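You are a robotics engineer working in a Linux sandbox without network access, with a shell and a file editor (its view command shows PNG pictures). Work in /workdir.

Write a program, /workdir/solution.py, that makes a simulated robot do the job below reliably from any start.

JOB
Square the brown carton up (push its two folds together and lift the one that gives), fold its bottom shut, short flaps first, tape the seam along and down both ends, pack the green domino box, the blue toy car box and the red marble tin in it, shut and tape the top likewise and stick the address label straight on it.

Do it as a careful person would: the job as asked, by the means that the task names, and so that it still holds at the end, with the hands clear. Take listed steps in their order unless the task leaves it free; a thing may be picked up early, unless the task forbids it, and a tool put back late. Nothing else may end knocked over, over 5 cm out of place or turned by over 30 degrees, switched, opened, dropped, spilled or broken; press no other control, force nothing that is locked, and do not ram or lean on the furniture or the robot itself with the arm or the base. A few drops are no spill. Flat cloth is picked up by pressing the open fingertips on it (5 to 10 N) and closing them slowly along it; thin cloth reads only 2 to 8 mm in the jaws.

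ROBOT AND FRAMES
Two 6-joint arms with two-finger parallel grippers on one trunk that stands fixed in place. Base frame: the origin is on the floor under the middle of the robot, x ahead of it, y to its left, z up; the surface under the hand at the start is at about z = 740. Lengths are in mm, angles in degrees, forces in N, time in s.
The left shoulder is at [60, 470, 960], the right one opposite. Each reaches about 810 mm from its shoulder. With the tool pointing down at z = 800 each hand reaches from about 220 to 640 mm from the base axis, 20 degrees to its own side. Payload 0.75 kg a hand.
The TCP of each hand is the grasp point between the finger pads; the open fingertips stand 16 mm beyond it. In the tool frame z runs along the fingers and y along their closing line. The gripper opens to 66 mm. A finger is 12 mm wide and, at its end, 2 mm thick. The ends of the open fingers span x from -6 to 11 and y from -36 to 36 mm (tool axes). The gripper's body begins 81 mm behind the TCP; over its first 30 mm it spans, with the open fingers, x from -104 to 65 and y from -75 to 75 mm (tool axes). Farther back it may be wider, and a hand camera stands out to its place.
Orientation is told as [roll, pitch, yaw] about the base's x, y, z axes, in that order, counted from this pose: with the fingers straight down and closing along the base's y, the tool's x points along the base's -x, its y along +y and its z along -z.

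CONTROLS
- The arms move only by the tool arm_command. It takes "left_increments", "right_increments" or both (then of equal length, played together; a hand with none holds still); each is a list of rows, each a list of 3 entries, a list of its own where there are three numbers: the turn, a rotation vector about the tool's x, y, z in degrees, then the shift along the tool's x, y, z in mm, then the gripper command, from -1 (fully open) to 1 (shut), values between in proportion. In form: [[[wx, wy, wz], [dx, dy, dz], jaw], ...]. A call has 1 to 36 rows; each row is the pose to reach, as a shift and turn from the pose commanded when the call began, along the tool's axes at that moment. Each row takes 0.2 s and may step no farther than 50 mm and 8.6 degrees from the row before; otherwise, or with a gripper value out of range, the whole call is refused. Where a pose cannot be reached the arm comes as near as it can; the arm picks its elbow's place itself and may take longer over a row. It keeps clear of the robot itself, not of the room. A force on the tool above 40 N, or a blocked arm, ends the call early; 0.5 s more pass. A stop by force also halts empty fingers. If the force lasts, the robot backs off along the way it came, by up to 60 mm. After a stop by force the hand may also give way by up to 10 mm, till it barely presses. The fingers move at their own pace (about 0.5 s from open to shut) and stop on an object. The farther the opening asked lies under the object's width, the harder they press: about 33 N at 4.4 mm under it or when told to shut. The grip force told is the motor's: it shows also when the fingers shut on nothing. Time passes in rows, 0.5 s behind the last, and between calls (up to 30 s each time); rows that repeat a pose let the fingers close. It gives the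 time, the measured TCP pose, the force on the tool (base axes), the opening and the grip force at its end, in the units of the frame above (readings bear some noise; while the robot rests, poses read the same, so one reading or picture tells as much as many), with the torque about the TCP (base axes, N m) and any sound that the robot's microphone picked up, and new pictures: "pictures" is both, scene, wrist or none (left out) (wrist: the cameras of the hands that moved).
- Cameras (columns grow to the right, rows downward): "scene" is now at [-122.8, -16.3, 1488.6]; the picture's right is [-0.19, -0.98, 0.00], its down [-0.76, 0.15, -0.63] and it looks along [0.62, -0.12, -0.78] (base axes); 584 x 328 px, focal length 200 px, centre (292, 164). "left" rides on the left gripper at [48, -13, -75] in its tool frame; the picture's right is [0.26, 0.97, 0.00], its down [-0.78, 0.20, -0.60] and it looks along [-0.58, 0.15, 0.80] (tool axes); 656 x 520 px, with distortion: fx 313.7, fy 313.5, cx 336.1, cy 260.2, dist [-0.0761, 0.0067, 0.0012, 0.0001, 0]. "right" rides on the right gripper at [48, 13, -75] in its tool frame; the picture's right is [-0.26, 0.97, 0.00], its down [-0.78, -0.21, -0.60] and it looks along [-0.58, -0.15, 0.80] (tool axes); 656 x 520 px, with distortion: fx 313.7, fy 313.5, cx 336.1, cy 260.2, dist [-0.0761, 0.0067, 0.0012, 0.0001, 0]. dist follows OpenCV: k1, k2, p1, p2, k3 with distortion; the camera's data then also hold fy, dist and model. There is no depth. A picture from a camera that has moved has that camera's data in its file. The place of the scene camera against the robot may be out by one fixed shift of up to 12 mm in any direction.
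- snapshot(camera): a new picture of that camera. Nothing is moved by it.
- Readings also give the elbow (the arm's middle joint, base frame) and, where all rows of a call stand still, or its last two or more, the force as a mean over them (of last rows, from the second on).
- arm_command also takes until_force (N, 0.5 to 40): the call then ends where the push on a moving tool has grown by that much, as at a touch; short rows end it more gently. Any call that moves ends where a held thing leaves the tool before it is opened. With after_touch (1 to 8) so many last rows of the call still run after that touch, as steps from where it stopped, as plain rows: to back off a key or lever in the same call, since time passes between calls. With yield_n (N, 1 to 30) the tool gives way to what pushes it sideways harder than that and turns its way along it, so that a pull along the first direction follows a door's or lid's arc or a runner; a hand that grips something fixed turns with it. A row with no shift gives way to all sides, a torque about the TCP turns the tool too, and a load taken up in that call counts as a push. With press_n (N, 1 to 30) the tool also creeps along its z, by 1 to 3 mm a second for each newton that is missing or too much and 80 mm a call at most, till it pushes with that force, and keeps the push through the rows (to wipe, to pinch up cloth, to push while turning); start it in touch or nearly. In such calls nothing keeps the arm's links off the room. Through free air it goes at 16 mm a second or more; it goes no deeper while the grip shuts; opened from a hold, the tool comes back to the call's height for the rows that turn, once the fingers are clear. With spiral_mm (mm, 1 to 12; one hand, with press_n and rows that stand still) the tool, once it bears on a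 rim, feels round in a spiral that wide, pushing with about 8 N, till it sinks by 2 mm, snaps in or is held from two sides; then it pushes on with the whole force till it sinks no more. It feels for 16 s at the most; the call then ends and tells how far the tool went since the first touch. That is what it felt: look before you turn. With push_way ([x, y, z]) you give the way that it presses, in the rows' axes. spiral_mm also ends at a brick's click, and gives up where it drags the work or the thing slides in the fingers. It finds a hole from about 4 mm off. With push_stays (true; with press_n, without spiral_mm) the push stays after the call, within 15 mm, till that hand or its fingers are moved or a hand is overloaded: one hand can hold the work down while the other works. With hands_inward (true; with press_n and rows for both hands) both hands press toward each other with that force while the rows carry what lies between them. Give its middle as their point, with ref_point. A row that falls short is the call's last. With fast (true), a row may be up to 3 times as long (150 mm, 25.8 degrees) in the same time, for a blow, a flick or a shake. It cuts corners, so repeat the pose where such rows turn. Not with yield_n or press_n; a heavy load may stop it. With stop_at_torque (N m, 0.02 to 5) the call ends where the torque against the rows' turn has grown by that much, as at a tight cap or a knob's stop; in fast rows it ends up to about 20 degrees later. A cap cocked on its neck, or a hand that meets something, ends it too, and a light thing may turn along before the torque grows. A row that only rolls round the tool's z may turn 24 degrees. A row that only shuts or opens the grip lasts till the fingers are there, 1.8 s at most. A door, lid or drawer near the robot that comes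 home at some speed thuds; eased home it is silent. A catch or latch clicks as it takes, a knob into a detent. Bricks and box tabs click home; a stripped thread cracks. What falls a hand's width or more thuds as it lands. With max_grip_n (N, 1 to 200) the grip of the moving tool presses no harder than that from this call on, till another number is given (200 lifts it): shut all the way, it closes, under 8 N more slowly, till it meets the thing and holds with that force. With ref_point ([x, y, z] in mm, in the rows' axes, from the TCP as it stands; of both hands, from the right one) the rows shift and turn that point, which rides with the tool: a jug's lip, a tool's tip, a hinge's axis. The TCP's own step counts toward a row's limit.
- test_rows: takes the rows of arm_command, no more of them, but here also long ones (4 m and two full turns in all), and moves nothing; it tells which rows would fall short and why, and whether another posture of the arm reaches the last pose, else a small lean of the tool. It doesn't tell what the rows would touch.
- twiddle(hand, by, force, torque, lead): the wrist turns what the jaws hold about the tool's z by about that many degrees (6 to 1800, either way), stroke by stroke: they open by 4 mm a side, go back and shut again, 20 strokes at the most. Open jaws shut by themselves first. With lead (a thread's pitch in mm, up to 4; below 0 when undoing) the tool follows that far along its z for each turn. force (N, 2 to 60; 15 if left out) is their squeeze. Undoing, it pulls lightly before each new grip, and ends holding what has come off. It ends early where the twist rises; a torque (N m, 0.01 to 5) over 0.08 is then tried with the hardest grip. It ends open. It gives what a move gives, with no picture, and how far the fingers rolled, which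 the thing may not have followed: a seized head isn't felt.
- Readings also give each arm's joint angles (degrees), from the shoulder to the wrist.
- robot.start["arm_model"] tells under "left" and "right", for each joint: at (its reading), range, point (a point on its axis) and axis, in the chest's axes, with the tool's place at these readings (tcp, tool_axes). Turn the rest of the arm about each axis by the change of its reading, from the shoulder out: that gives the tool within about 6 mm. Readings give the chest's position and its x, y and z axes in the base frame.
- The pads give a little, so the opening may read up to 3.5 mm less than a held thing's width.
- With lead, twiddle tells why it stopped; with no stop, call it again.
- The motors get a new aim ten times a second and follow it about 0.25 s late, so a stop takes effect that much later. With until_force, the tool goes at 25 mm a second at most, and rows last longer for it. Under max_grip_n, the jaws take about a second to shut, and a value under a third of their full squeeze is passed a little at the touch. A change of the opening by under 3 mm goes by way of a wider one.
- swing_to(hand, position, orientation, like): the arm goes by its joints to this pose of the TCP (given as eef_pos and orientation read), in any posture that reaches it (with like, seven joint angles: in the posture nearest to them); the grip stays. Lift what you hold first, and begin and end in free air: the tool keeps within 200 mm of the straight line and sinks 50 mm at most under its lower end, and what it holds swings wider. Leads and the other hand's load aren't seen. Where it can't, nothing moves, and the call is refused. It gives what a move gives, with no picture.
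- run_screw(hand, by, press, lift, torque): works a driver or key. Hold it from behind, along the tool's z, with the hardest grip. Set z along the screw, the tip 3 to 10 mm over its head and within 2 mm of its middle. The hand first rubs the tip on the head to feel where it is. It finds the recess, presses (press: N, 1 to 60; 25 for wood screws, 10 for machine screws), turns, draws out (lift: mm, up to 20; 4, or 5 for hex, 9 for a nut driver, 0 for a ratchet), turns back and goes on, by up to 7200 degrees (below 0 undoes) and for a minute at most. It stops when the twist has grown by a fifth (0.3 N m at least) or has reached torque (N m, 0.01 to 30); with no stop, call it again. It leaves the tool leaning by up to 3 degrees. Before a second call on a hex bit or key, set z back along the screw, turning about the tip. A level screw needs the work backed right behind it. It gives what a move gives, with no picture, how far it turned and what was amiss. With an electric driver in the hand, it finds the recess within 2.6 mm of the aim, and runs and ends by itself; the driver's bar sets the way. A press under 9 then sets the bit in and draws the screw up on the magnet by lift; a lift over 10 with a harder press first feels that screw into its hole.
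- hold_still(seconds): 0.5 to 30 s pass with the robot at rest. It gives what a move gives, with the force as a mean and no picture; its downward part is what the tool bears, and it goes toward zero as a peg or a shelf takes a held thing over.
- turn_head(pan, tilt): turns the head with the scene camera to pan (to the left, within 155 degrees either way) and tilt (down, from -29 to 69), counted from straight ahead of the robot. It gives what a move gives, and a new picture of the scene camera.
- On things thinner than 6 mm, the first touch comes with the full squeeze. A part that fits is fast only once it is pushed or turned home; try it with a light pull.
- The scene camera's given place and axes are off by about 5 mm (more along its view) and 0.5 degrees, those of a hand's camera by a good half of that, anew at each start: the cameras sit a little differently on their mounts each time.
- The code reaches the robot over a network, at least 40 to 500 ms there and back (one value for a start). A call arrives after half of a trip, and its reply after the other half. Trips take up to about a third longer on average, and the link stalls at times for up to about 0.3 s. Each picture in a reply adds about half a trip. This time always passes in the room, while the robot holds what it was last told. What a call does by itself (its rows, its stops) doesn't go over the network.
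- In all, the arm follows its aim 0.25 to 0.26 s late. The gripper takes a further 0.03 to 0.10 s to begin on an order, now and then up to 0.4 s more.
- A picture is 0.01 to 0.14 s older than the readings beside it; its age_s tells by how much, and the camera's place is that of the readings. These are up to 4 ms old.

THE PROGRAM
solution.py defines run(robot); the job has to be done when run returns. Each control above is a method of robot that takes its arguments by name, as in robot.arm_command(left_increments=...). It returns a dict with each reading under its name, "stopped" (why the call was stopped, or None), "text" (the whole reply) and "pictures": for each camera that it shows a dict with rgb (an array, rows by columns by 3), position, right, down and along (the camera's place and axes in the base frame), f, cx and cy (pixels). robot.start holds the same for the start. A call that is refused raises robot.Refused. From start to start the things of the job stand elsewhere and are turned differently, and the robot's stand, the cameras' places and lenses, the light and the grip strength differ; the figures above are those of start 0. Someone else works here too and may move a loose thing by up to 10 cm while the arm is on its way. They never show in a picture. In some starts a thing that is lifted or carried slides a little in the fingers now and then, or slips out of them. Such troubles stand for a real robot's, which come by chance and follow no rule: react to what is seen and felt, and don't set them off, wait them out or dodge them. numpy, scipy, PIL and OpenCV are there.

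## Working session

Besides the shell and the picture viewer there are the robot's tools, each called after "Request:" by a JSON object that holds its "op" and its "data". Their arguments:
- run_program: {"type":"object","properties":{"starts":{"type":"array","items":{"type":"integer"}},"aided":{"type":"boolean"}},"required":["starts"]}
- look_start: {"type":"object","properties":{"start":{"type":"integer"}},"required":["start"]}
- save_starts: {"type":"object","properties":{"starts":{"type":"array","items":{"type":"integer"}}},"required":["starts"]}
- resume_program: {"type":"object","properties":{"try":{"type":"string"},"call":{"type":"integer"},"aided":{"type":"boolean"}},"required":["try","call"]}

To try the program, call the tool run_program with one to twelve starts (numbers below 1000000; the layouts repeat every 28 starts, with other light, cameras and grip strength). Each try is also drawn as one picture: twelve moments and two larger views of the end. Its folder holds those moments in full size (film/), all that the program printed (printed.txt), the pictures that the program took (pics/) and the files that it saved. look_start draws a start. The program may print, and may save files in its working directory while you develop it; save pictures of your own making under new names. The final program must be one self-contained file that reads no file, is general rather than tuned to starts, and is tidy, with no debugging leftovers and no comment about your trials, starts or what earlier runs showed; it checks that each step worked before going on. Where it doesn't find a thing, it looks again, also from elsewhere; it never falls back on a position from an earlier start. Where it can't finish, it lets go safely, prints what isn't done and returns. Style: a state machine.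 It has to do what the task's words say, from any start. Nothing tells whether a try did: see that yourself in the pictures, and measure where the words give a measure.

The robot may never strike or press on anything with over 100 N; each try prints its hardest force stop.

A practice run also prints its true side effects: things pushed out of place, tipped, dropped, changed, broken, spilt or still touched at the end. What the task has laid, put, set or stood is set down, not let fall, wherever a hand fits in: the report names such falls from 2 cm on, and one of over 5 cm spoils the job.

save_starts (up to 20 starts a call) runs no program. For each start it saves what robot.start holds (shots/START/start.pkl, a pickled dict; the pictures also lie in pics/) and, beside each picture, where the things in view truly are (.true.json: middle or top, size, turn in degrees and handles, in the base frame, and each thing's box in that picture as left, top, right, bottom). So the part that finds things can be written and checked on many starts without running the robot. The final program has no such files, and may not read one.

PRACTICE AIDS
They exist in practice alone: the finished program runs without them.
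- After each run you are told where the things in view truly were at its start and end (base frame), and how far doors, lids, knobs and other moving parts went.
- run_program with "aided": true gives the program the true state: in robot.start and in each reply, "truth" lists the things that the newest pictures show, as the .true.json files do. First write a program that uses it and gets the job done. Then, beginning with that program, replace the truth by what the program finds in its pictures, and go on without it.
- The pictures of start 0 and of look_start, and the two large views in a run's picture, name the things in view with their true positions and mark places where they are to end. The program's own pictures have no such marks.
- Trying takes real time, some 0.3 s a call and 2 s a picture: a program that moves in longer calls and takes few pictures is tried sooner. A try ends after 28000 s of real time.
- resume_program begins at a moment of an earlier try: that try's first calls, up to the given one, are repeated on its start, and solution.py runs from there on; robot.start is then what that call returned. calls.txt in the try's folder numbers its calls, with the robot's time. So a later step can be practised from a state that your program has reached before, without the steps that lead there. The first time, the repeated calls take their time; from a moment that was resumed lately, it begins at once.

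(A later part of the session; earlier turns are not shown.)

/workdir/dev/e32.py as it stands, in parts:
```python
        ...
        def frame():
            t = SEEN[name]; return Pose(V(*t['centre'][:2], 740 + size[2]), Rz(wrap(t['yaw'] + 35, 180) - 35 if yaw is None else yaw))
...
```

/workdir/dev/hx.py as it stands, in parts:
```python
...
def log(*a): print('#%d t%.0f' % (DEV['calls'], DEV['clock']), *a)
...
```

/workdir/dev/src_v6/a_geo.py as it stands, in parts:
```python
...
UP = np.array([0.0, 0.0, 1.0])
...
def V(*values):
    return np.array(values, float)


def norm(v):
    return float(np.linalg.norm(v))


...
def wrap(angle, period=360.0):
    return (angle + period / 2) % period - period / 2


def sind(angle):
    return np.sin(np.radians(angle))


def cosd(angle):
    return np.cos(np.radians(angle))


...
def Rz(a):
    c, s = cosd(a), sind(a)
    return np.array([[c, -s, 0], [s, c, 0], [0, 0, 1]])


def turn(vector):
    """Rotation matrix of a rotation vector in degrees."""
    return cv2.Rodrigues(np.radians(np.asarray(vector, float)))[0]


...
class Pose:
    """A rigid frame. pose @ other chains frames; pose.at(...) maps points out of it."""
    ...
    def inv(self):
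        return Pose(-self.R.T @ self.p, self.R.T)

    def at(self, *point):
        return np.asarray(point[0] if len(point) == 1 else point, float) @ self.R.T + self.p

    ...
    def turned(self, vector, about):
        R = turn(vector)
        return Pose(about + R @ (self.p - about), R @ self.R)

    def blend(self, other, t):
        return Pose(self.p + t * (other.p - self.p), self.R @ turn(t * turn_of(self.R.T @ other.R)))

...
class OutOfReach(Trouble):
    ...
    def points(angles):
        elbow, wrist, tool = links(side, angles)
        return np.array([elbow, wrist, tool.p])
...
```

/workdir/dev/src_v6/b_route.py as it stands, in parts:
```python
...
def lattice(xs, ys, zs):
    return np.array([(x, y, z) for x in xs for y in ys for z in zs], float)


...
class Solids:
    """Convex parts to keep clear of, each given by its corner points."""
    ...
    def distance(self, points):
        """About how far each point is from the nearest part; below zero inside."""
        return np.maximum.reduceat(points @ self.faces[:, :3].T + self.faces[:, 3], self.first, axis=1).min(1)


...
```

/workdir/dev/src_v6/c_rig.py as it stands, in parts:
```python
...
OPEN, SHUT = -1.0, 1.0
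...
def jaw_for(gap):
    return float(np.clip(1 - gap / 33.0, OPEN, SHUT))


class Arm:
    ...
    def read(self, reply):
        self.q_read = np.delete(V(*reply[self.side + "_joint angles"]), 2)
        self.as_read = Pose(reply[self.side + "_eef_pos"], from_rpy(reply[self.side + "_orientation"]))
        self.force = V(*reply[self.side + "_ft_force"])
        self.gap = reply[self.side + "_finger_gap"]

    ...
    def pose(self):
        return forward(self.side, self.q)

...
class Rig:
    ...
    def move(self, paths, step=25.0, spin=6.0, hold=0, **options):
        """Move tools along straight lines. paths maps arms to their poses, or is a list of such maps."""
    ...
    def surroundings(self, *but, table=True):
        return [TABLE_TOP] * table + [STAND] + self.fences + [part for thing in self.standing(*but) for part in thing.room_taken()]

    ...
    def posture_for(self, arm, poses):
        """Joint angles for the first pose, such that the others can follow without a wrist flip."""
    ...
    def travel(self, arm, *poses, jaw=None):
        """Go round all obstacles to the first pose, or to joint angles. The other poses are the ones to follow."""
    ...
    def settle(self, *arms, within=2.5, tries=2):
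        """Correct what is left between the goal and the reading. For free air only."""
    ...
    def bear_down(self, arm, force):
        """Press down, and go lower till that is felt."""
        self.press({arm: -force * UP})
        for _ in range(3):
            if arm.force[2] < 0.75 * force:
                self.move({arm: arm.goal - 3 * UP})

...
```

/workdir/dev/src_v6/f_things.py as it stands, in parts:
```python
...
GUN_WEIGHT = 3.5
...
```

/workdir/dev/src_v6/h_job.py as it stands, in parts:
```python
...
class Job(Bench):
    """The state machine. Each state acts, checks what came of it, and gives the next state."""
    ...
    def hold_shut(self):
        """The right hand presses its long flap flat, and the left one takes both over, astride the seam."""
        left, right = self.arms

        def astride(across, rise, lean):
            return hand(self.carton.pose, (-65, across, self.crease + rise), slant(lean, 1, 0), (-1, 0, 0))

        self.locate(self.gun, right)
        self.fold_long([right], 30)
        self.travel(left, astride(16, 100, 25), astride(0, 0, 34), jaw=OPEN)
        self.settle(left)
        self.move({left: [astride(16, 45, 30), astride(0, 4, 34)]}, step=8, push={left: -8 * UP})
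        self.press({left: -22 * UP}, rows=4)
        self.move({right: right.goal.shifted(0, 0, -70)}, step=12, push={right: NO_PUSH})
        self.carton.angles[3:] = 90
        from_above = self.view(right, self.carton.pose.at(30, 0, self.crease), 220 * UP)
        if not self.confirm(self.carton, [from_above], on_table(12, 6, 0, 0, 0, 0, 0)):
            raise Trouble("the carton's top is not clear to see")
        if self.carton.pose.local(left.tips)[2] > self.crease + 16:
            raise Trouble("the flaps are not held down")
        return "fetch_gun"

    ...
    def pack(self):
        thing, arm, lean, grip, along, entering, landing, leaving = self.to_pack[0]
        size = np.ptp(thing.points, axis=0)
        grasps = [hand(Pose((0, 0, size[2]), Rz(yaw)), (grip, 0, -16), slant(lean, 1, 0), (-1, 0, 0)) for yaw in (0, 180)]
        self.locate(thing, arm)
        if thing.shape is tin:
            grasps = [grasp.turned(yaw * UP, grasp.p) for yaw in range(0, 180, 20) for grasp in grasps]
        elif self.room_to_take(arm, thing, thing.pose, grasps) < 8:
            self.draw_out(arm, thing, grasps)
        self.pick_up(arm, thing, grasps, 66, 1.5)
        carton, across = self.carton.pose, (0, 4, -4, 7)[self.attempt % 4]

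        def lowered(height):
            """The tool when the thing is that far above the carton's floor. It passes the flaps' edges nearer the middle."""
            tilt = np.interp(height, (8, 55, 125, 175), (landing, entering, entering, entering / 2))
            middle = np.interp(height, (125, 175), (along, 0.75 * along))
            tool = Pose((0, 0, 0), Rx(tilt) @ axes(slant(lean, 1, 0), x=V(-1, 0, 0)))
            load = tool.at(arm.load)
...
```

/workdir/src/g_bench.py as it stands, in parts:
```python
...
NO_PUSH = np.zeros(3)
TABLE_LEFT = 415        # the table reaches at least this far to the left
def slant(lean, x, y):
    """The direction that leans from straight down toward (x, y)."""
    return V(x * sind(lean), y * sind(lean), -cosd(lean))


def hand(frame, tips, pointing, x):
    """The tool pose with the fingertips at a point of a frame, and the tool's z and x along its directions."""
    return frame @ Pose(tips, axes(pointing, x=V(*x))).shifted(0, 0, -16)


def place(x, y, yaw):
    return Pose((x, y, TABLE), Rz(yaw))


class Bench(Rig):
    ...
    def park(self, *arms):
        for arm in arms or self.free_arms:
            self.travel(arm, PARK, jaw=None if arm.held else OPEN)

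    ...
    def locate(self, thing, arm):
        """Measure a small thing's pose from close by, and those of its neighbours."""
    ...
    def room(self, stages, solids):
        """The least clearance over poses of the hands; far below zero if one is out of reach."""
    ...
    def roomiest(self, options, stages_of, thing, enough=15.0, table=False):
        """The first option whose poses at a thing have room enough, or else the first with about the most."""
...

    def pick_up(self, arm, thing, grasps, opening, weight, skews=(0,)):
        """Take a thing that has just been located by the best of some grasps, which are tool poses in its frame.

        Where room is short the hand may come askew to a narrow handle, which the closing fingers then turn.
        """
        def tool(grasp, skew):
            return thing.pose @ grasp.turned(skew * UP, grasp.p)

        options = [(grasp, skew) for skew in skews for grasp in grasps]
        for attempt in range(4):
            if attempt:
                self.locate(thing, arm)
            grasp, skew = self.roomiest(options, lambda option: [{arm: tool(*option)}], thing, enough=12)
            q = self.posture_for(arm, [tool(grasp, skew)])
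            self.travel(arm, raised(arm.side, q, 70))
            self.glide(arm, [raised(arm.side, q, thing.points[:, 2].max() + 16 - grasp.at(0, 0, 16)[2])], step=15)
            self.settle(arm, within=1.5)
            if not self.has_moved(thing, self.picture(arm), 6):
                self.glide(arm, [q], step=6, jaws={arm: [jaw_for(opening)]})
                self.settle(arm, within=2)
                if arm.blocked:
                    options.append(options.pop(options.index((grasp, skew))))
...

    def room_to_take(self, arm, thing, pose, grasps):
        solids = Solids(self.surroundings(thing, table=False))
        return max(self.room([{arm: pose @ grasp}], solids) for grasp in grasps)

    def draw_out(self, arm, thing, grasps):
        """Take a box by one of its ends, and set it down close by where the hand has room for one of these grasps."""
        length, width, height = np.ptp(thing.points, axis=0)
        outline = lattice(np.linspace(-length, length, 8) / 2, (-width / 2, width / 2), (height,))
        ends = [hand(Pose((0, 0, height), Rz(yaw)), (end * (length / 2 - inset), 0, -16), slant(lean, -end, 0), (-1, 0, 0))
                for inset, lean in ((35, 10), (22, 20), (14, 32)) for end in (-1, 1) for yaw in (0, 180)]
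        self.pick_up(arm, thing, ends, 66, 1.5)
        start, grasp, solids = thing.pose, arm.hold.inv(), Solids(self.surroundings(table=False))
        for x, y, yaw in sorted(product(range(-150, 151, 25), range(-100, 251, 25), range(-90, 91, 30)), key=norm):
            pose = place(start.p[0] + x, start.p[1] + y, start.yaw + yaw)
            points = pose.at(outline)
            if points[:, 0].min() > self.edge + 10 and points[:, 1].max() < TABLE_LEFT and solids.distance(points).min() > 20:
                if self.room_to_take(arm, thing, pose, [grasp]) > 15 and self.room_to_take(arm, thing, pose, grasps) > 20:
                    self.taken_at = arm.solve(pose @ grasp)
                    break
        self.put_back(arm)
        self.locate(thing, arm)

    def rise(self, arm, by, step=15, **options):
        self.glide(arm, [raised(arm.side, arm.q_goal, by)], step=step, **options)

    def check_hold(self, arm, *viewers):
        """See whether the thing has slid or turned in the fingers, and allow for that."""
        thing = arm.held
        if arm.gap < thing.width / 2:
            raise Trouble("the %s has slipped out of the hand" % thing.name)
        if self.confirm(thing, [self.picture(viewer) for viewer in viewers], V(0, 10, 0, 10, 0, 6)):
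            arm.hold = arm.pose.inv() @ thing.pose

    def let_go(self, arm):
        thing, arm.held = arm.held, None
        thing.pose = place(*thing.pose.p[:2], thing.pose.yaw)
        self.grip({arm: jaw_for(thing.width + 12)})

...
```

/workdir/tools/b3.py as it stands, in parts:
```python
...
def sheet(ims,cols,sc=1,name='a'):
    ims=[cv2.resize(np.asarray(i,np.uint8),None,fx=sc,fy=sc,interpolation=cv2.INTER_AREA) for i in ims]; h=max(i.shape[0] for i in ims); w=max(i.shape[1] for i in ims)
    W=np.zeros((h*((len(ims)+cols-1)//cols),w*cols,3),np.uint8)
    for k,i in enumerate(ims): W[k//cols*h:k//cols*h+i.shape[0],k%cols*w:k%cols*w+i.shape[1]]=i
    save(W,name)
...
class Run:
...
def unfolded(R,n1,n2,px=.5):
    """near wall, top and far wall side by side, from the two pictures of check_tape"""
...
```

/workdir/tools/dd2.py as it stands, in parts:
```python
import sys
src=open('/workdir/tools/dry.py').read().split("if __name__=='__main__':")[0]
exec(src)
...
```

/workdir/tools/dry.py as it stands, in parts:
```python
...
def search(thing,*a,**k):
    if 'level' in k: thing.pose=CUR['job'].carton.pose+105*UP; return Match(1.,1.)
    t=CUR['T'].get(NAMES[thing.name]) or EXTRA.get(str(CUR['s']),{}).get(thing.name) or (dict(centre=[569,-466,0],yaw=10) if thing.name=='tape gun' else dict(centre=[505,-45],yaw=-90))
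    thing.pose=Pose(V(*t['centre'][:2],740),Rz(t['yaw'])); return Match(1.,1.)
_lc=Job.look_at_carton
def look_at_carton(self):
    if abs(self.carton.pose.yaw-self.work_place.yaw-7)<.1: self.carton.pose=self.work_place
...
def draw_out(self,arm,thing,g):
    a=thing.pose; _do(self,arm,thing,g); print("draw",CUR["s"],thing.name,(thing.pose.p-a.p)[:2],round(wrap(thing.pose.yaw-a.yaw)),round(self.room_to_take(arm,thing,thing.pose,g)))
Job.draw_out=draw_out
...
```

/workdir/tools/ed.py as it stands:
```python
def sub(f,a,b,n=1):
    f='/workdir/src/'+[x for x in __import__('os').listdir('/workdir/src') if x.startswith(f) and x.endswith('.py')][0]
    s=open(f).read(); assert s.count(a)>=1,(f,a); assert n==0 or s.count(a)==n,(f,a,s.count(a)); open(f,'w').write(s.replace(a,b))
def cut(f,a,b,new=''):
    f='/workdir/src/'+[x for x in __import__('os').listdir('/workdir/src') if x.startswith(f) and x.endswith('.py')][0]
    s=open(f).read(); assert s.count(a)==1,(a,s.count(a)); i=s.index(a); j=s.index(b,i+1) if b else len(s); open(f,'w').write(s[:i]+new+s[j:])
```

```bash
cd /workdir && python3 - <<'EOF'
exec(open('tools/ed.py').read())
cut('g_bench','    def pick_up(self','            q = self.posture_for(arm, [tool(grasp, skew)])','''    def pick_up(self, arm, thing, grasps, opening, weight, skews=()):
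        """Take a thing by the best of some grasps, which are tool poses in its frame.

        Where room is short the hand may come askew to a narrow handle, which the closing fingers then turn.
        A thing that allows of no skews is drawn out first.
        """
        def tool(grasp, skew):
            return thing.pose @ grasp.turned(skew * UP, grasp.p)

        options = [(grasp, skew) for skew in (0, *skews) for grasp in grasps]
        for attempt in range(6):
            self.locate(thing, arm)
            grasp, skew = self.roomiest(options, lambda option: [{arm: tool(*option)}], thing, enough=12)
            if not skews and self.room([{arm: tool(grasp, 0)}], Solids(self.surroundings(thing, table=False))) < 8 - 2 * attempt:
                self.draw_out(arm, thing, grasps)
                continue
''')
cut('g_bench','    def room_to_take(self','    def rise(self','''    def draw_out(self, arm, thing, grasps):
        """Drag a thing along a free way, to where the hand has room for one of these grasps."""
        start = thing.pose
        outline = np.vstack([np.linspace(point, thing.points, 5).reshape(-1, 3) for point in thing.points[::len(thing.points) // 8]])
        off_table = [lattice((0, self.edge), (-900, 900), (0, 900)), lattice((0, 900), (TABLE_LEFT, 900), (0, 900))]
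        parts = [Solids([part]) for part in self.surroundings(thing, table=False) + off_table]
        margins = [min(part.distance(start.at(outline)).min() - 1, 10) for part in parts]

        def free(goal):
            swept = np.vstack([start.blend(goal, t).at(outline) for t in (0.25, 0.5, 0.75, 1)])
            return all(part.distance(swept).min() > margin for part, margin in zip(parts, margins))

        moves = sorted(product(range(-100, 101, 20), range(-160, 161, 20), range(-60, 61, 30)), key=norm)
        goals = filter(free, (place(start.p[0] + x, start.p[1] + y, start.yaw + yaw / 2) for x, y, yaw in moves))
        goal, _ = self.roomiest(((goal, grasp) for goal in goals for grasp in grasps), lambda option: [{arm: option[0] @ option[1]}], thing, enough=20)
        self.drag(arm, thing, goal)

    def drag(self, arm, thing, goal):
        """Slide a thing over the table with the parted fingertips pressed on its top."""
        start, (length, _, height) = thing.pose, np.ptp(thing.points, axis=0)
        touches = [hand(Pose((0, 0, height), Rz(yaw)), (0, 0, 0), slant(lean, 1, 0), (-1, 0, 0))
                   for lean in (0, 15, -15, 30, -30) for yaw in (90, -90)]
        touch = self.roomiest(touches, lambda touch: [{arm: pose @ touch} for pose in (start + 60 * UP, start, goal)], thing)
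        self.travel(arm, start @ touch + 60 * UP, start @ touch, goal @ touch, jaw=jaw_for(length - 35))
        self.move({arm: start @ touch + 14 * UP}, step=12)
        self.settle(arm, within=1.5)
        self.move({arm: start @ touch}, step=5)
        self.bear_down(arm, 6)
        self.move({arm: goal @ start.inv() @ arm.goal}, step=6, spin=3, hold=2)
        self.move({arm: arm.goal + 60 * UP}, step=10, push={arm: NO_PUSH})
        thing.pose = goal

''')
sub('h_job','''        self.locate(self.gun, right)
        self.pick_up(right, self.gun, [grasp(42), grasp(36)], 44, GUN_WEIGHT, (0, 6, -6, 12, -12, 18, -18))''','''        self.pick_up(right, self.gun, [grasp(42), grasp(36)], 44, GUN_WEIGHT, (6, -6, 12, -12, 18, -18))''')
cut('h_job','''        size = np.ptp(thing.points, axis=0)
        grasps = [hand(Pose((0, 0, size[2])''','''        self.pick_up(arm, thing, grasps, 66, 1.5)''','''        grasps = [hand(Pose((0, 0, thing.points[:, 2].max()), Rz(yaw)), (grip, 0, -16), slant(lean, 1, 0), (-1, 0, 0))
                  for yaw in range(0, 360, 20 if thing.shape is tin else 180)]
''')
EOF
cat > dev/x_drag.py <<'EOF'

RECOVERS = 0
def inspect(self):
    def tr(thing):
        name = {'domino box': 'green domino box', 'toy car box': 'blue toy car box', 'marble tin': 'red marble tin'}[thing.name]
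        t = SEEN[name]; return V(*t['centre'], t['yaw'], t['tilt'])
    for thing, arm, *_ in self.to_pack:
        self.locate(thing, arm)
        solids = Solids(self.surroundings(thing, table=False))
        for d in ((0, 40, 0), (0, -40, 0), (30, 0, 0), (-30, 0, 0), (0, 0, 30), (0, 20, -30)):
            goal = thing.pose @ Pose((*d[:2], 0), Rz(d[2]))
            if thing.shape is tin: goal = thing.pose + V(*d[:2], 0)
            P = goal.at(thing.points)
            if solids.distance(P).min() < 8 or P[:, 0].min() < self.edge + 5 or P[:, 1].max() > 420 or (thing.shape is tin and d[2]): continue
            a, F = tr(thing), thing.pose
            self.drag(arm, thing, goal); self.locate(thing, arm)
            b = tr(thing); log('DRAG', thing.name, d, (b - a)[:3] @ (np.eye(3) if thing.shape is tin else F.R), wrap((b - a)[3]), 'tilt', b[4])
        self.park(arm)
    return 'done'
Job.inspect = inspect
EOF
tools/mk x=x_drag.py
```

```text
built 05:38:08
```

Request:
{"op": "run_program", "data": {"starts": [7,10,25], "aided": true}}

```text
start 7: the program ran to its end; ended at 459 s after 179 calls; force stops 0; side effects: none; picture: runs/085_start7/film.png
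truly, at the start (base frame, mm): brown carton middle [426.0, -65.0, 742.0], turned -90.0 degrees; green domino box middle [370.0, 183.0, 758.0], turned 28.0 degrees; brown carton inside top [381.0, -65.0, 828.0], turned -90.0 degrees; blue toy car box middle [471.0, 357.0, 760.0], turned -71.0 degrees; red marble tin middle [294.0, -446.0, 766.0], turned -81.0 degrees; address label middle [579.0, 170.0, 815.0], turned -119.0 degrees; brown carton front bottom flap middle [332.0, -65.0, 742.0], turned to 0.0 degrees (shut 90.0, open 0.0); brown carton left bottom flap middle [336.0, -29.0, 749.0], turned to 0.0 degrees (shut 90.0, open 0.0); brown carton back bottom flap middle [332.0, -234.0, 752.0], turned to 0.0 degrees (shut 90.0, open 0.0); brown carton left wall middle [426.0, -30.0, 749.0], turned to 2.0 degrees (shut 90.0, open 0.0); brown carton back wall middle [425.0, -235.0, 752.0], turned to 178.0 degrees (shut 90.0, open 0.0); brown carton front top flap middle [520.0, -65.0, 742.0], turned to 0.0 degrees (shut 90.0, open 0.0); brown carton left top flap middle [516.0, -30.0, 749.0], turned to 0.0 degrees (shut 90.0, open 0.0); brown carton back top flap middle [519.0, -235.0, 752.0], turned to 0.0 degrees (shut 90.0, open 0.0); label feeder middle [607.0, 154.0, 777.0], turned -119.0 degrees; red tape gun middle [521.0, -446.0, 769.0], turned -10.0 degrees
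truly, at the end (base frame, mm): brown carton middle [426.0, -65.0, 742.0], turned -90.0 degrees; green domino box middle [366.0, 183.0, 758.0], turned 11.0 degrees; brown carton inside top [381.0, -65.0, 828.0], turned -90.0 degrees; blue toy car box middle [458.0, 319.0, 760.0], turned -77.0 degrees; red marble tin middle [301.0, -445.0, 766.0], turned -81.0 degrees; address label middle [579.0, 170.0, 815.0], turned -119.0 degrees; red tape gun middle [521.0, -446.0, 769.0], turned -10.0 degrees; brown carton right wall middle [425.0, -270.0, 745.0], turned to 2.0 degrees (shut 90.0, open 0.0); brown carton right top flap middle [515.0, -270.0, 745.0], turned to -0.0 degrees (shut 90.0, open 0.0); brown carton back wall middle [425.0, -235.0, 752.0], turned to 178.0 degrees (shut 90.0, open 0.0); brown carton back top flap middle [519.0, -235.0, 752.0], turned to 0.0 degrees (shut 90.0, open 0.0); brown carton back bottom flap middle [332.0, -234.0, 752.0], turned to 0.0 degrees (shut 90.0, open 0.0)
truly, parts that move: brown carton front bottom flap turns from 90 (shut) to 0 (open) degrees: 0 at the start, 0 to 0 on the way, 0 at the end; brown carton left bottom flap turns from 90 (shut) to 0 (open) degrees: 0 at the start, 0 to 0 on the way, 0 at the end; brown carton back bottom flap turns from 90 (shut) to 0 (open) degrees: 0 at the start, 0 to 0 on the way, 0 at the end; brown carton left wall turns from 90 (shut) to 0 (open) degrees: 2 at the start, 2 to 2 on the way, 2 at the end; brown carton back wall turns from 90 (shut) to 0 (open) degrees: 178 at the start, 178 to 178 on the way, 178 at the end; brown carton front top flap turns from 90 (shut) to 0 (open) degrees: 0 at the start, 0 to 0 on the way, 0 at the end; brown carton left top flap turns from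 90 (shut) to 0 (open) degrees: 0 at the start, 0 to 0 on the way, 0 at the end; brown carton back top flap turns from 90 (shut) to 0 (open) degrees: 0 at the start, 0 to 0 on the way, 0 at the end

start 10: the program ran to its end; ended at 362 s after 148 calls; force stops 0; side effects: none; picture: runs/085_start10/film.png
truly, at the start (base frame, mm): brown carton middle [450.0, -21.0, 742.0], turned -95.0 degrees; green domino box middle [392.0, 210.0, 758.0], turned 27.0 degrees; brown carton inside top [406.0, -18.0, 828.0], turned -95.0 degrees; blue toy car box middle [395.0, 387.0, 760.0], turned -131.0 degrees; red marble tin middle [406.0, -409.0, 766.0], turned -88.0 degrees; address label middle [605.0, 184.0, 815.0], turned -65.0 degrees; brown carton back bottom flap middle [343.0, -183.0, 752.0], turned to 0.0 degrees (shut 90.0, open 0.0); brown carton left bottom flap middle [363.0, 21.0, 749.0], turned to 0.0 degrees (shut 90.0, open 0.0); brown carton left wall middle [453.0, 14.0, 749.0], turned to 2.0 degrees (shut 90.0, open 0.0); brown carton back wall middle [437.0, -191.0, 752.0], turned to 178.0 degrees (shut 90.0, open 0.0); brown carton front bottom flap middle [356.0, -14.0, 742.0], turned to 0.0 degrees (shut 90.0, open 0.0); label feeder middle [635.0, 198.0, 777.0], turned -65.0 degrees; brown carton left top flap middle [542.0, 7.0, 749.0], turned to 0.0 degrees (shut 90.0, open 0.0); brown carton back top flap middle [530.0, -198.0, 752.0], turned to 0.0 degrees (shut 90.0, open 0.0); brown carton front top flap middle [544.0, -29.0, 742.0], turned to 0.0 degrees (shut 90.0, open 0.0)
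truly, at the end (base frame, mm): green domino box middle [449.0, 180.0, 758.0], turned 32.0 degrees; brown carton inside top [406.0, -18.0, 828.0], turned -95.0 degrees; blue toy car box middle [392.0, 343.0, 760.0], turned -119.0 degrees; red marble tin middle [422.0, -412.0, 766.0], turned -88.0 degrees; address label middle [605.0, 184.0, 815.0], turned -65.0 degrees; red tape gun middle [634.0, -414.0, 769.0], turned 16.0 degrees; brown carton right wall middle [434.0, -226.0, 745.0], turned to 2.0 degrees (shut 90.0, open 0.0); brown carton right top flap middle [523.0, -233.0, 745.0], turned to -0.0 degrees (shut 90.0, open 0.0); brown carton back wall middle [437.0, -191.0, 752.0], turned to 178.0 degrees (shut 90.0, open 0.0); brown carton back top flap middle [530.0, -198.0, 752.0], turned to 0.0 degrees (shut 90.0, open 0.0); brown carton back bottom flap middle [343.0, -183.0, 752.0], turned to 0.0 degrees (shut 90.0, open 0.0); label feeder middle [635.0, 198.0, 777.0], turned -65.0 degrees
truly, parts that move: brown carton back bottom flap turns from 90 (shut) to 0 (open) degrees: 0 at the start, 0 to 0 on the way, 0 at the end; brown carton left bottom flap turns from 90 (shut) to 0 (open) degrees: 0 at the start, 0 to 0 on the way, 0 at the end; brown carton left wall turns from 90 (shut) to 0 (open) degrees: 2 at the start, 2 to 2 on the way, 2 at the end; brown carton back wall turns from 90 (shut) to 0 (open) degrees: 178 at the start, 178 to 178 on the way, 178 at the end; brown carton front bottom flap turns from 90 (shut) to 0 (open) degrees: 0 at the start, 0 to 0 on the way, 0 at the end; brown carton left top flap turns from 90 (shut) to 0 (open) degrees: 0 at the start, 0 to 0 on the way, 0 at the end; brown carton back top flap turns from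 90 (shut) to 0 (open) degrees: 0 at the start, 0 to 0 on the way, 0 at the end; brown carton front top flap turns from 90 (shut) to 0 (open) degrees: 0 at the start, 0 to 0 on the way, 0 at the end

start 25: the program ran to its end; ended at 342 s after 152 calls; force stops 0; side effects: none; picture: runs/085_start25/film.png
truly, at the start (base frame, mm): green domino box middle [492.0, 203.0, 758.0], turned 16.0 degrees; brown carton inside top [460.0, -45.0, 828.0], turned -90.0 degrees; blue toy car box middle [572.0, 318.0, 760.0], turned 139.0 degrees; red marble tin middle [410.0, -420.0, 766.0], turned -90.0 degrees; address label middle [623.0, 190.0, 815.0], turned -90.0 degrees; brown carton back bottom flap middle [411.0, -215.0, 752.0], turned to 0.0 degrees (shut 90.0, open 0.0); brown carton front bottom flap middle [411.0, -45.0, 742.0], turned to 0.0 degrees (shut 90.0, open 0.0); brown carton left bottom flap middle [415.0, -10.0, 749.0], turned to 0.0 degrees (shut 90.0, open 0.0); brown carton back wall middle [505.0, -215.0, 752.0], turned to 178.0 degrees (shut 90.0, open 0.0); brown carton left wall middle [505.0, -10.0, 749.0], turned to 2.0 degrees (shut 90.0, open 0.0); brown carton back top flap middle [599.0, -215.0, 752.0], turned to 0.0 degrees (shut 90.0, open 0.0); brown carton front top flap middle [599.0, -45.0, 742.0], turned to 0.0 degrees (shut 90.0, open 0.0); brown carton left top flap middle [595.0, -10.0, 749.0], turned to 0.0 degrees (shut 90.0, open 0.0)
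truly, at the end (base frame, mm): green domino box middle [462.0, 200.0, 758.0], turned 12.0 degrees; brown carton inside top [460.0, -45.0, 828.0], turned -90.0 degrees; blue toy car box middle [616.0, 325.0, 760.0], turned 145.0 degrees; red marble tin middle [421.0, -421.0, 766.0], turned -90.0 degrees; address label middle [623.0, 190.0, 815.0], turned -90.0 degrees; red tape gun middle [569.0, -466.0, 769.0], turned 10.0 degrees; brown carton right bottom flap middle [415.0, -250.0, 745.0], turned to -0.0 degrees (shut 90.0, open 0.0); brown carton right wall middle [505.0, -250.0, 745.0], turned to 2.0 degrees (shut 90.0, open 0.0); brown carton back bottom flap middle [411.0, -215.0, 752.0], turned to 0.0 degrees (shut 90.0, open 0.0); brown carton back wall middle [505.0, -215.0, 752.0], turned to 178.0 degrees (shut 90.0, open 0.0); brown carton back top flap middle [599.0, -215.0, 752.0], turned to 0.0 degrees (shut 90.0, open 0.0); label feeder middle [656.0, 190.0, 777.0], turned -90.0 degrees
truly, parts that move: brown carton back bottom flap turns from 90 (shut) to 0 (open) degrees: 0 at the start, 0 to 0 on the way, 0 at the end; brown carton front bottom flap turns from 90 (shut) to 0 (open) degrees: 0 at the start, 0 to 0 on the way, 0 at the end; brown carton left bottom flap turns from 90 (shut) to 0 (open) degrees: 0 at the start, 0 to 0 on the way, 0 at the end; brown carton back wall turns from 90 (shut) to 0 (open) degrees: 178 at the start, 178 to 178 on the way, 178 at the end; brown carton left wall turns from 90 (shut) to 0 (open) degrees: 2 at the start, 2 to 2 on the way, 2 at the end; brown carton back top flap turns from 90 (shut) to 0 (open) degrees: 0 at the start, 0 to 0 on the way, 0 at the end; brown carton front top flap turns from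 90 (shut) to 0 (open) degrees: 0 at the start, 0 to 0 on the way, 0 at the end; brown carton left top flap turns from 90 (shut) to 0 (open) degrees: 0 at the start, 0 to 0 on the way, 0 at the end
```

```bash
cd /workdir; for s in 7 10 25; do echo $s; grep -v "confirm\|==" runs/085_start$s/printed.txt | cut -c1-150; done
```

```text
7
#54 t160 DRAG domino box (0, 40, 0) [-1.7 22.4  0. ] -5.0 tilt 0.0
#62 t181 DRAG domino box (0, -40, 0) [  0.9 -36.2   0. ] -2.0 tilt 0.0
#70 t202 DRAG domino box (30, 0, 0) [25.3 -1.   0. ] 0.0 tilt 0.0
#78 t222 DRAG domino box (-30, 0, 0) [-25.6   0.1   0. ] 0.0 tilt 0.0
#88 t241 DRAG domino box (0, 0, 30) [ 0.8 -3.5  0. ] 3.0 tilt 0.0
#96 t263 DRAG domino box (0, 20, -30) [-0.7 20.1  0. ] -13.0 tilt 0.0
#107 t290 DRAG toy car box (0, 40, 0) [ 1.7 38.6  0. ] 1.0 tilt 0.0
#117 t314 DRAG toy car box (0, -40, 0) [ -0.9 -37.9   0. ] 0.0 tilt 0.0
#125 t334 DRAG toy car box (-30, 0, 0) [-28.8  -0.3   0. ] 0.0 tilt 0.0
#133 t354 DRAG toy car box (0, 0, 30) [-0.4  7.6  0. ] 10.0 tilt 0.0
#141 t376 DRAG toy car box (0, 20, -30) [-0.1 17.5  0. ] -17.0 tilt 0.0
#154 t400 DRAG marble tin (0, 40, 0) [ 0. 39.  0.] 1.0 tilt 0.0
#162 t416 DRAG marble tin (0, -40, 0) [ -1. -38.   0.] 0.0 tilt 0.0
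#170 t437 DRAG marble tin (30, 0, 0) [30.  2.  0.] 0.0 tilt 0.0
#178 t455 DRAG marble tin (-30, 0, 0) [-22.  -2.   0.] -1.0 tilt 0.0
#179 t459 end
                                                                                                                                                      
10
#57 t162 DRAG domino box (0, 40, 0) [ 37.1 -50.4   0. ] 2.0 tilt 0.0
#67 t181 DRAG domino box (0, 0, 30) [ 0.3 -3.6  0. ] 3.0 tilt 0.0
#75 t204 DRAG domino box (0, 20, -30) [-0.3  1.4  0. ] 0.0 tilt 0.0
#86 t231 DRAG toy car box (0, -40, 0) [ -0.4 -36.1   0. ] 1.0 tilt 0.0
#96 t256 DRAG toy car box (-30, 0, 0) [-29.7   0.8   0. ] 0.0 tilt 0.0
#104 t271 DRAG toy car box (0, 0, 30) [-2.6  3.1  0. ] 18.0 tilt 0.0
#112 t285 DRAG toy car box (0, 20, -30) [-0.3  6.3  0. ] -7.0 tilt 0.0
#123 t307 DRAG marble tin (0, 40, 0) [ 0. 35.  0.] 0.0 tilt 0.0
#131 t325 DRAG marble tin (0, -40, 0) [  0. -38.   0.] 0.0 tilt 0.0
#139 t342 DRAG marble tin (30, 0, 0) [27.  0.  0.] 0.0 tilt 0.0
#147 t359 DRAG marble tin (-30, 0, 0) [-11.   0.   0.] 0.0 tilt 0.0
#148 t362 end
                                                                                                                                                      
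25
#54 t141 DRAG domino box (0, 40, 0) [-2.  21.4  0. ] -10.0 tilt 0.0
#62 t160 DRAG domino box (0, -40, 0) [ -2.9 -26.8   0. ] 11.0 tilt 0.0
#70 t178 DRAG domino box (-30, 0, 0) [-18.7   0.5   0. ] -1.0 tilt 0.0
#78 t197 DRAG domino box (0, 0, 30) [ 1.4 -5.7  0. ] 6.0 tilt 0.0
#86 t215 DRAG domino box (0, 20, -30) [-1.3 15.6  0. ] -10.0 tilt 0.0
#97 t239 DRAG toy car box (0, -40, 0) [ -0.2 -36.1   0. ] 0.0 tilt 0.0
#105 t254 DRAG toy car box (-30, 0, 0) [-28.5  -2.2   0. ] 1.0 tilt 0.0
#113 t269 DRAG toy car box (0, 0, 30) [0.3 4.2 0. ] 5.0 tilt 0.0
#124 t290 DRAG marble tin (0, 40, 0) [-1. 36.  0.] 0.0 tilt 0.0
#132 t305 DRAG marble tin (0, -40, 0) [  0. -37.   0.] 0.0 tilt 0.0
#141 t321 DRAG marble tin (30, 0, 0) [27.  0.  0.] 0.0 tilt 0.0
#151 t339 DRAG marble tin (-30, 0, 0) [-15.   0.   0.] 0.0 tilt 0.0
#152 t342 end
                                                                                                                                                      
```

```bash
cd /workdir && python3 - <<'EOF'
exec(open('tools/ed.py').read())
cut('g_bench','    def draw_out(self','    def rise(self','''    def free_slides(self, thing):
        """Shifts over the table, the shortest first, that bring a thing too close neither to another nor to an edge."""
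        points = thing.pose.at(thing.points[::len(thing.points) // 8])
        points = np.linspace(points[:, None], points, 5).reshape(-1, 3)
        off_table = [lattice((0, self.edge), (-900, 900), (0, 900)), lattice((0, 900), (TABLE_LEFT, 900), (0, 900))]
        parts = [Solids([part]) for part in self.surroundings(thing, table=False) + off_table]
        margins = [min(part.distance(points).min() - 1, 10) for part in parts]
        for shift in sorted(lattice(range(-120, 121, 15), range(-180, 181, 15), (0,)), key=norm):
            swept = np.linspace(points, points + shift, 5).reshape(-1, 3)
            if all(part.distance(swept).min() > margin for part, margin in zip(parts, margins)):
                yield shift

    def draw_out(self, arm, thing, grasps):
        """Slide a thing, with the fingertips pressed on its top, to where the hand has room for one of these grasps."""
        options = ((shift, thing.pose @ grasp) for shift in self.free_slides(thing) for grasp in grasps)
        shift, _ = self.roomiest(options, lambda option: [{arm: option[1] + option[0]}], thing, enough=22)
        top = Pose(thing.pose.at(0, 0, thing.points[:, 2].max()))
        touches = [hand(top, (0, 0, 0), slant(lean, cosd(way), sind(way)), (cosd(yaw), sind(yaw), 0))
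                   for lean in (10, 25) for way in range(0, 360, 90) for yaw in range(0, 360, 45)]
        touch = self.roomiest(touches, lambda touch: [{arm: touch + by} for by in (60 * UP, 0, shift)], thing)
        self.travel(arm, touch + 60 * UP, touch, touch + shift, jaw=SHUT)
        self.move({arm: touch + 14 * UP}, step=12)
        self.settle(arm, within=1.5)
        self.move({arm: touch}, step=5)
        self.bear_down(arm, 8)
        self.move({arm: arm.goal + shift * (1 + 5 / max(norm(shift), 5))}, step=6, hold=2)
        self.move({arm: arm.goal + 60 * UP}, step=10, push={arm: NO_PUSH})
        thing.pose += shift

''')
import re
s=open('tools/dry.py').read()
s=s.replace('round(self.room_to_take(arm,thing,thing.pose,g))','round(max(self.room([{arm:thing.pose@x}],Solids(self.surroundings(thing,table=False))) for x in g))')
s=s.replace("    thing.pose=Pose(V(*t['centre'][:2],740),Rz(t['yaw'])); return","    thing.pose=Pose(V(*t['centre'][:2],740),Rz(t['yaw']))\n    if thing.name in eval(os.environ.get('PUT','{}')): x,y,a=eval(os.environ['PUT'])[thing.name]; thing.pose=place(x,y,a)\n    return")
open('tools/dry.py','w').write(s)
EOF
time python3 tools/dry.py 6 17 5 24 stop=fold_top; PUT='{"domino box":(407,150,85)}' python3 tools/dry.py 24 stop=fold_top
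```

```text
draw 6 domino box [-45. -60.] 0 29
6 calls 222 rows 2301 pics 70 time 800 cpu 24
draw 5 domino box [-45.   0.] 0 24
5 calls 220 rows 2233 pics 70 time 785 cpu 29
draw 17 domino box [ 45. -15.] 0 22
17 calls 222 rows 2318 pics 70 time 803 cpu 29
draw 24 toy car box [30.  0.] 0 23
24 calls 225 rows 2316 pics 70 time 806 cpu 29
loosen l domino box 5@6 (1) | hands = self.lift_fold(FLAT, 40, (7, 9.5, 5, 13, 7)[self.att
pack^2 l label 6@17 (1) | self.pick_up(arm, thing, grasps, 66, 1.5)
draw 24 domino box [-60.  75.] 0 27
draw 24 toy car box [30.  0.] 0 23
24 calls 230 rows 2362 pics 71 time 821 cpu 29
real	1m0.268s
user	1m50.691s
sys	0m1.273s
```

```bash
cd /workdir && python3 - <<'EOF'
exec(open('tools/ed.py').read())
sub('g_bench','''        points = thing.pose.at(thing.points[::len(thing.points) // 8])
        points = np.linspace(points[:, None], points, 5).reshape(-1, 3)
''','''        points = thing.pose.at(lattice(*np.linspace(thing.points.min(0), thing.points.max(0), 6).T))
''')
EOF
W=200 tools/log 084 20 | tail -22; W=200 tools/log 084 3 | sed -n '/== pack/,/== fold_top/p'
```

```text
#275 t694 == check_packed [393 -70] -41 [0 0 1 -1 4] | [334 -139 792] 139 bb=90 bt=1 fb=90 lb=90 lw=89 rb=90
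#277 t702 -> inspect green 0.076/1 dom [-31 -45 26] 2/0
#282 t710 == pack [393 -70] -41 [0 0 2 -2 5] | [334 -139 792] 139 bb=90 bt=1 fb=90 lb=90 lw=89 rb=90
#305 t758 == check_packed [393 -70] -41 [0 0 2 -2 5] | [334 -140 792] 139 bb=90 bt=1 fb=90 lb=90 lw=89 rb=90
#308 t767 -> inspect blue 0.106/1 dom [-31 -52 25] 0/0 toy [-12 12 27] 0/0
#313 t774 == pack [392 -70] -41 [0 0 1 -2 4] | [334 -140 792] 139 bb=90 bt=1 fb=90 lb=90 lw=89 rb=90
#334 t817 == check_packed [392 -70] -41 [0 0 1 -2 4] | [334 -140 792] 139 bb=90 bt=1 fb=90 lb=90 lw=89 rb=90
#336 t819 -> inspect red 0.009/1 dom [-31 -52 25] 0/0 toy [-9 10 27] 1/0 mar [-89 52 33] 0/0
#341 t826 == fold_top [393 -69] -41 [0 -2 2 -2 5] | [334 -140 792] 139 bb=90 bt=1 fb=90 lb=90 lw=89 rb=90
#370 t911 == hold_shut [392 -69] -41 [1 95 95 33 49] | [333 -138 792] 139 bb=90 bt=47 fb=90 ft=52 lb=90 lt=88 lw=90 rb=90 rt=87
#384 t947 == fetch_gun [390 -71] -42 [1 95 95 90 90] | [333 -138 792] 139 bb=90 bt=90 fb=90 ft=90 lb=90 lt=90 lw=90 rb=90 rt=90
#400 t989 == tape [390 -71] -42 [1 95 95 90 90] | [333 -138 792] 139 bb=90 bt=90 fb=90 ft=90 lb=90 lt=90 lw=90 rb=90 rt=90
#424 t1042 ! tape:1871 roll>move heard: snap, rip, snap
#433 t1068 ! tape:1880 put_back>rise stopped in row 2 (right hand): the held thing left the tool
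tape: stopped in row 2 (right hand): the held thing left the tool
#433 t1068 == recover [390 -71] -42 [1 95 95 90 90] | [332 -138 792] 139 bb=90 bt=90 fb=90 ft=90 lb=90 lt=90 lw=90 rb=90 rt=90
#442 t1087 == check_tape [391 -70] -41 [1 95 95 85 95] | [332 -138 792] 139 bb=90 bt=90 fb=90 ft=90 lb=90 lt=90 lw=90 rb=90 rt=90
#446 t1101 -> stick_label 0.6 0.7 0.7 0.7 0.7 0.7 0.7 0.7 0.7 0.7 1 0.8 0.8 nan nan nan nan nan 0.8 0.8 0.8 0.8 0.8 0.7 0.6 0.6 dom [-30 -51 25] 0/0 toy [-6 10 27] 1/0 mar [-88 54 33] 0/0
#446 t1101 == stick_label [391 -70] -41 [1 95 95 90 90] | [332 -138 792] 139 bb=90 bt=90 fb=90 ft=90 lb=90 lt=90 lw=90 rb=90 rt=90
#476 t1177 == check_label [391 -70] -41 [1 95 95 90 90] | [333 -138 792] 139 bb=90 bt=90 fb=90 ft=90 lb=90 lt=90 lw=90 rb=90 rt=90
#480 t1185 -> done dom [-30 -51 25] 0/0 toy [-6 10 27] 1/0 mar [-88 54 33] 0/0 lab [-4 -3 105] 0/1
#480 t1185 end
#256 t619 == pack [411 -72] -41 [1 1 1 0 4] | [355 -138 792] 139 bb=90 fb=91 lb=95 lw=90 rb=95
#266 t639 ! pack:1916 pick_up>glide stopped in row 4 (left hand): the held thing left the tool
pack: stopped in row 4 (left hand): the held thing left the tool
#266 t639 == recover [411 -72] -41 [1 1 1 0 4] | [355 -138 792] 139 bb=90 fb=91 lb=95 lw=90 rb=95
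#270 t647 == check_packed [411 -72] -41 [1 1 1 0 4] | [355 -138 792] 139 bb=90 fb=91 lb=95 lw=90 rb=95
#272 t652 -> inspect green 0.000/0.9
#277 t660 == pack [410 -73] -40 [1 0 2 0 3] | [355 -138 792] 139 bb=90 fb=91 lb=95 lw=90 rb=95
#303 t710 == check_packed [410 -73] -40 [1 0 2 0 3] | [355 -138 792] 139 bb=90 fb=90 lb=92 lw=90 rb=91
#306 t719 -> inspect green 0.079/1 dom [-30 -45 27] 2/1
#311 t728 == pack [411 -73] -40 [1 0 2 -1 3] | [355 -138 792] 139 bb=90 fb=90 lb=92 lw=90 rb=91
#337 t779 == check_packed [411 -73] -40 [1 0 2 -1 3] | [354 -139 792] 139 bb=90 fb=90 lb=90 lw=90 rb=90
#340 t789 -> inspect blue 0.111/1 dom [-29 -48 25] 1/0 toy [-10 11 27] 1/0
#345 t796 == pack [410 -74] -40 [1 0 2 -1 4] | [354 -139 792] 139 bb=90 fb=90 lb=90 lw=90 rb=90
#359 t824 confirm marble tin q0.93 s0.80 d [-4 0 -1] [0 5 0] err [3 3 0]
#369 t841 == check_packed [410 -74] -40 [1 0 2 -1 4] | [354 -139 792] 139 bb=90 fb=90 lb=90 lw=90 rb=90
#371 t843 -> inspect red 0.008/1 dom [-29 -48 25] 1/0 toy [-4 8 27] 2/0 mar [-86 52 33] 0/0
#376 t849 == fold_top [410 -74] -40 [0 0 2 0 3] | [354 -139 792] 139 bb=90 fb=90 lb=90 lw=90 rb=90
```

View /workdir/runs/084_start20/film.png

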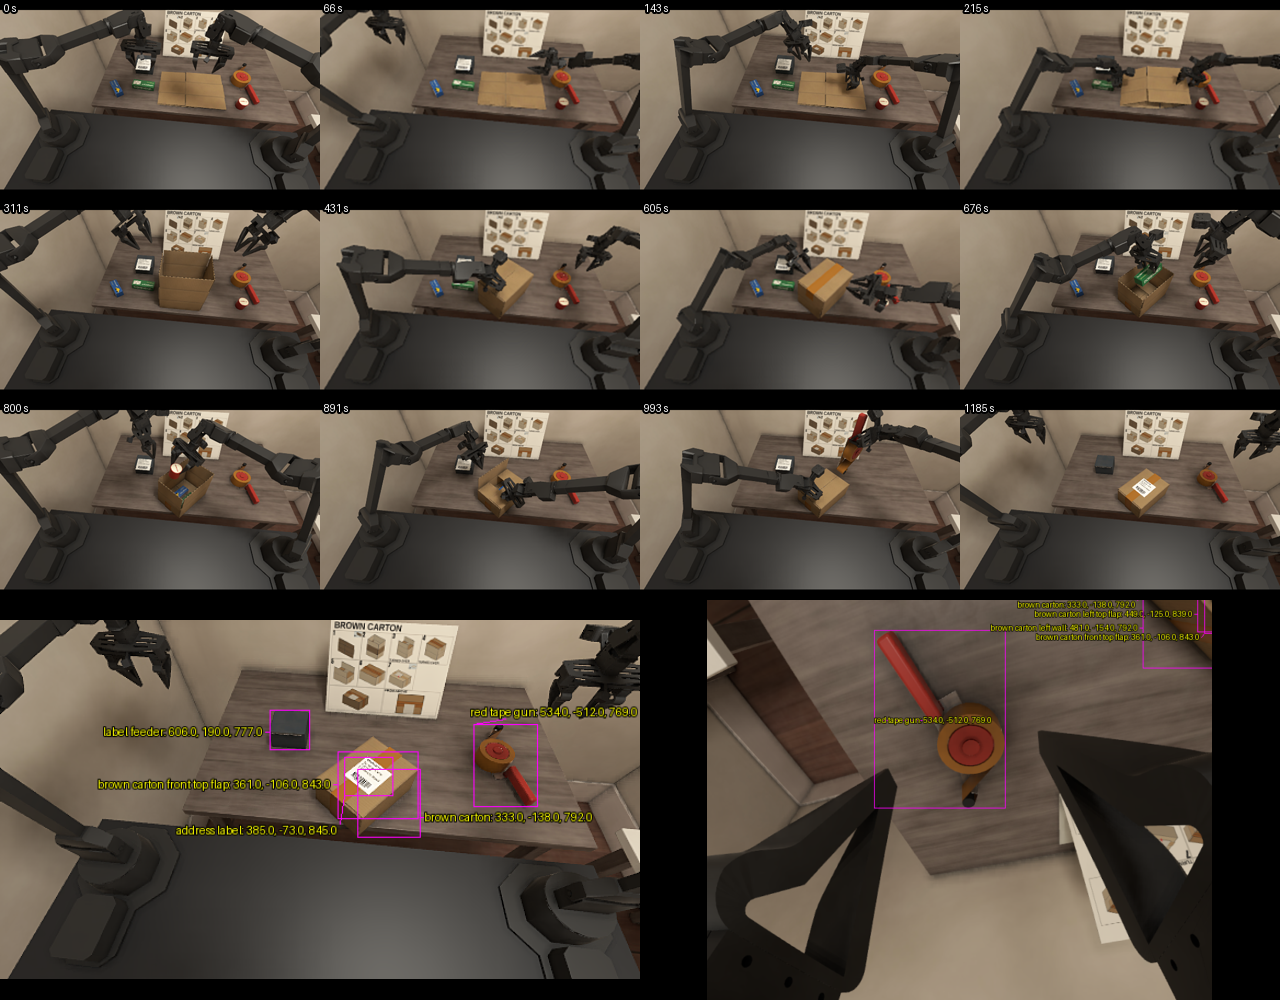

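```bash
cd /workdir && sed -n '/^def unfolded/,$p' tools/b3.py; cat tools/tr.py | tail -30
```

```text
def unfolded(R,n1,n2,px=.5):
    """near wall, top and far wall side by side, from the two pictures of check_tape"""
    F=Pose(*R.T[n1]['things']['carton'][:2]); top=[R.state(k)['job']['crease'] for k in sorted(R.hist) if k<=n1][-1]+1.75
    s,y=np.meshgrid(np.arange(-END-80,END+80,px),np.arange(45,-45,-px)); P=np.stack([np.clip(s,-END,END),y,top-np.maximum(abs(s)-END,0)],-1); out=0
    for n,m in ((n1,s<0),(n2,s>=0)):
        c=R.cam(n); uv=c.project(F.at(P.reshape(-1,3))).reshape(*s.shape,2).astype(np.float32); out=out+cv2.remap(gam(c.rgb,.9),uv[...,0],uv[...,1],cv2.INTER_LINEAR)*m[...,None]
    out=out.astype(np.uint8)
    for v in [e*(END+d) for e in (-1,1) for d in (0,20,40,60)]: x=int((v+END+80)/px); cv2.line(out,(x,0),(x,14),(0,0,255),1)
    return out
def tapes(r):
    R=Run(r); ns=[n for n,p in R.pics.items() if 'check_tape' in p['where']]
    return [cv2.putText(unfolded(R,a,b),'%s %d'%(r,a),(330,20),0,.6,(0,0,0),2) for a,b in zip(ns[::2],ns[1::2])]
exec(open('/workdir/tools/b3.py').read())
import io, contextlib
def tr(r,ks,pat):
    R=Run(r); print(r)
    for a in ks:
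        f=io.StringIO()
        with contextlib.redirect_stdout(f): trueroll(R,a)
        for l in f.getvalue().split('\n'):
            if re.search(pat,l): print(re.sub(r'\| read[^|]*','',l).replace(' roll goal',''))
if __name__=='__main__':
  tr('083/25',[182,411,481,551],r' 18(29|32|34|35|36|37) ')
  tr('083/10',[381],r' 18(0[7-9]|1\d|2[0-3]) ')
  def near(r):
    R=Run(r); ns=[n for n,p in R.pics.items() if 'check_tape' in p['where']]; out=[]
    for n in ns:
        if n-2 not in ns: out.append(cv2.putText(unfolded(R,n,n+2 if n+2 in ns else n),'%s %d'%(r,n),(330,20),0,.6,(0,0,0),2))
    return out
  sheet(near('083/25')+near('083/10')[1:],2,.8)
```

```bash
cd /workdir && cat > tools/tv.py <<'EOF'
exec(open('/workdir/tools/b3.py').read())
def alltapes(r):
    R=Run(r); ns=sorted(n for n,p in R.pics.items() if 'check_tape' in p['where']); out=[]
    while ns:
        a=ns.pop(0); b=ns.pop(0) if ns and ns[0]-a<=4 else a
        out.append(cv2.putText(unfolded(R,a,b),'%s %d'%(r,a),(330,20),0,.6,(0,0,0),2))
    return out
run=sys.argv[1]; starts=sys.argv[2:] or sorted((d.split('start')[-1] for d in glob.glob('/workdir/runs/%s_start*'%run)),key=int)
sheet([i for s in starts for i in alltapes(run+'/'+s)],2,.75)
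EOF
python3 tools/tv.py 084
```

```text
(no output)
```

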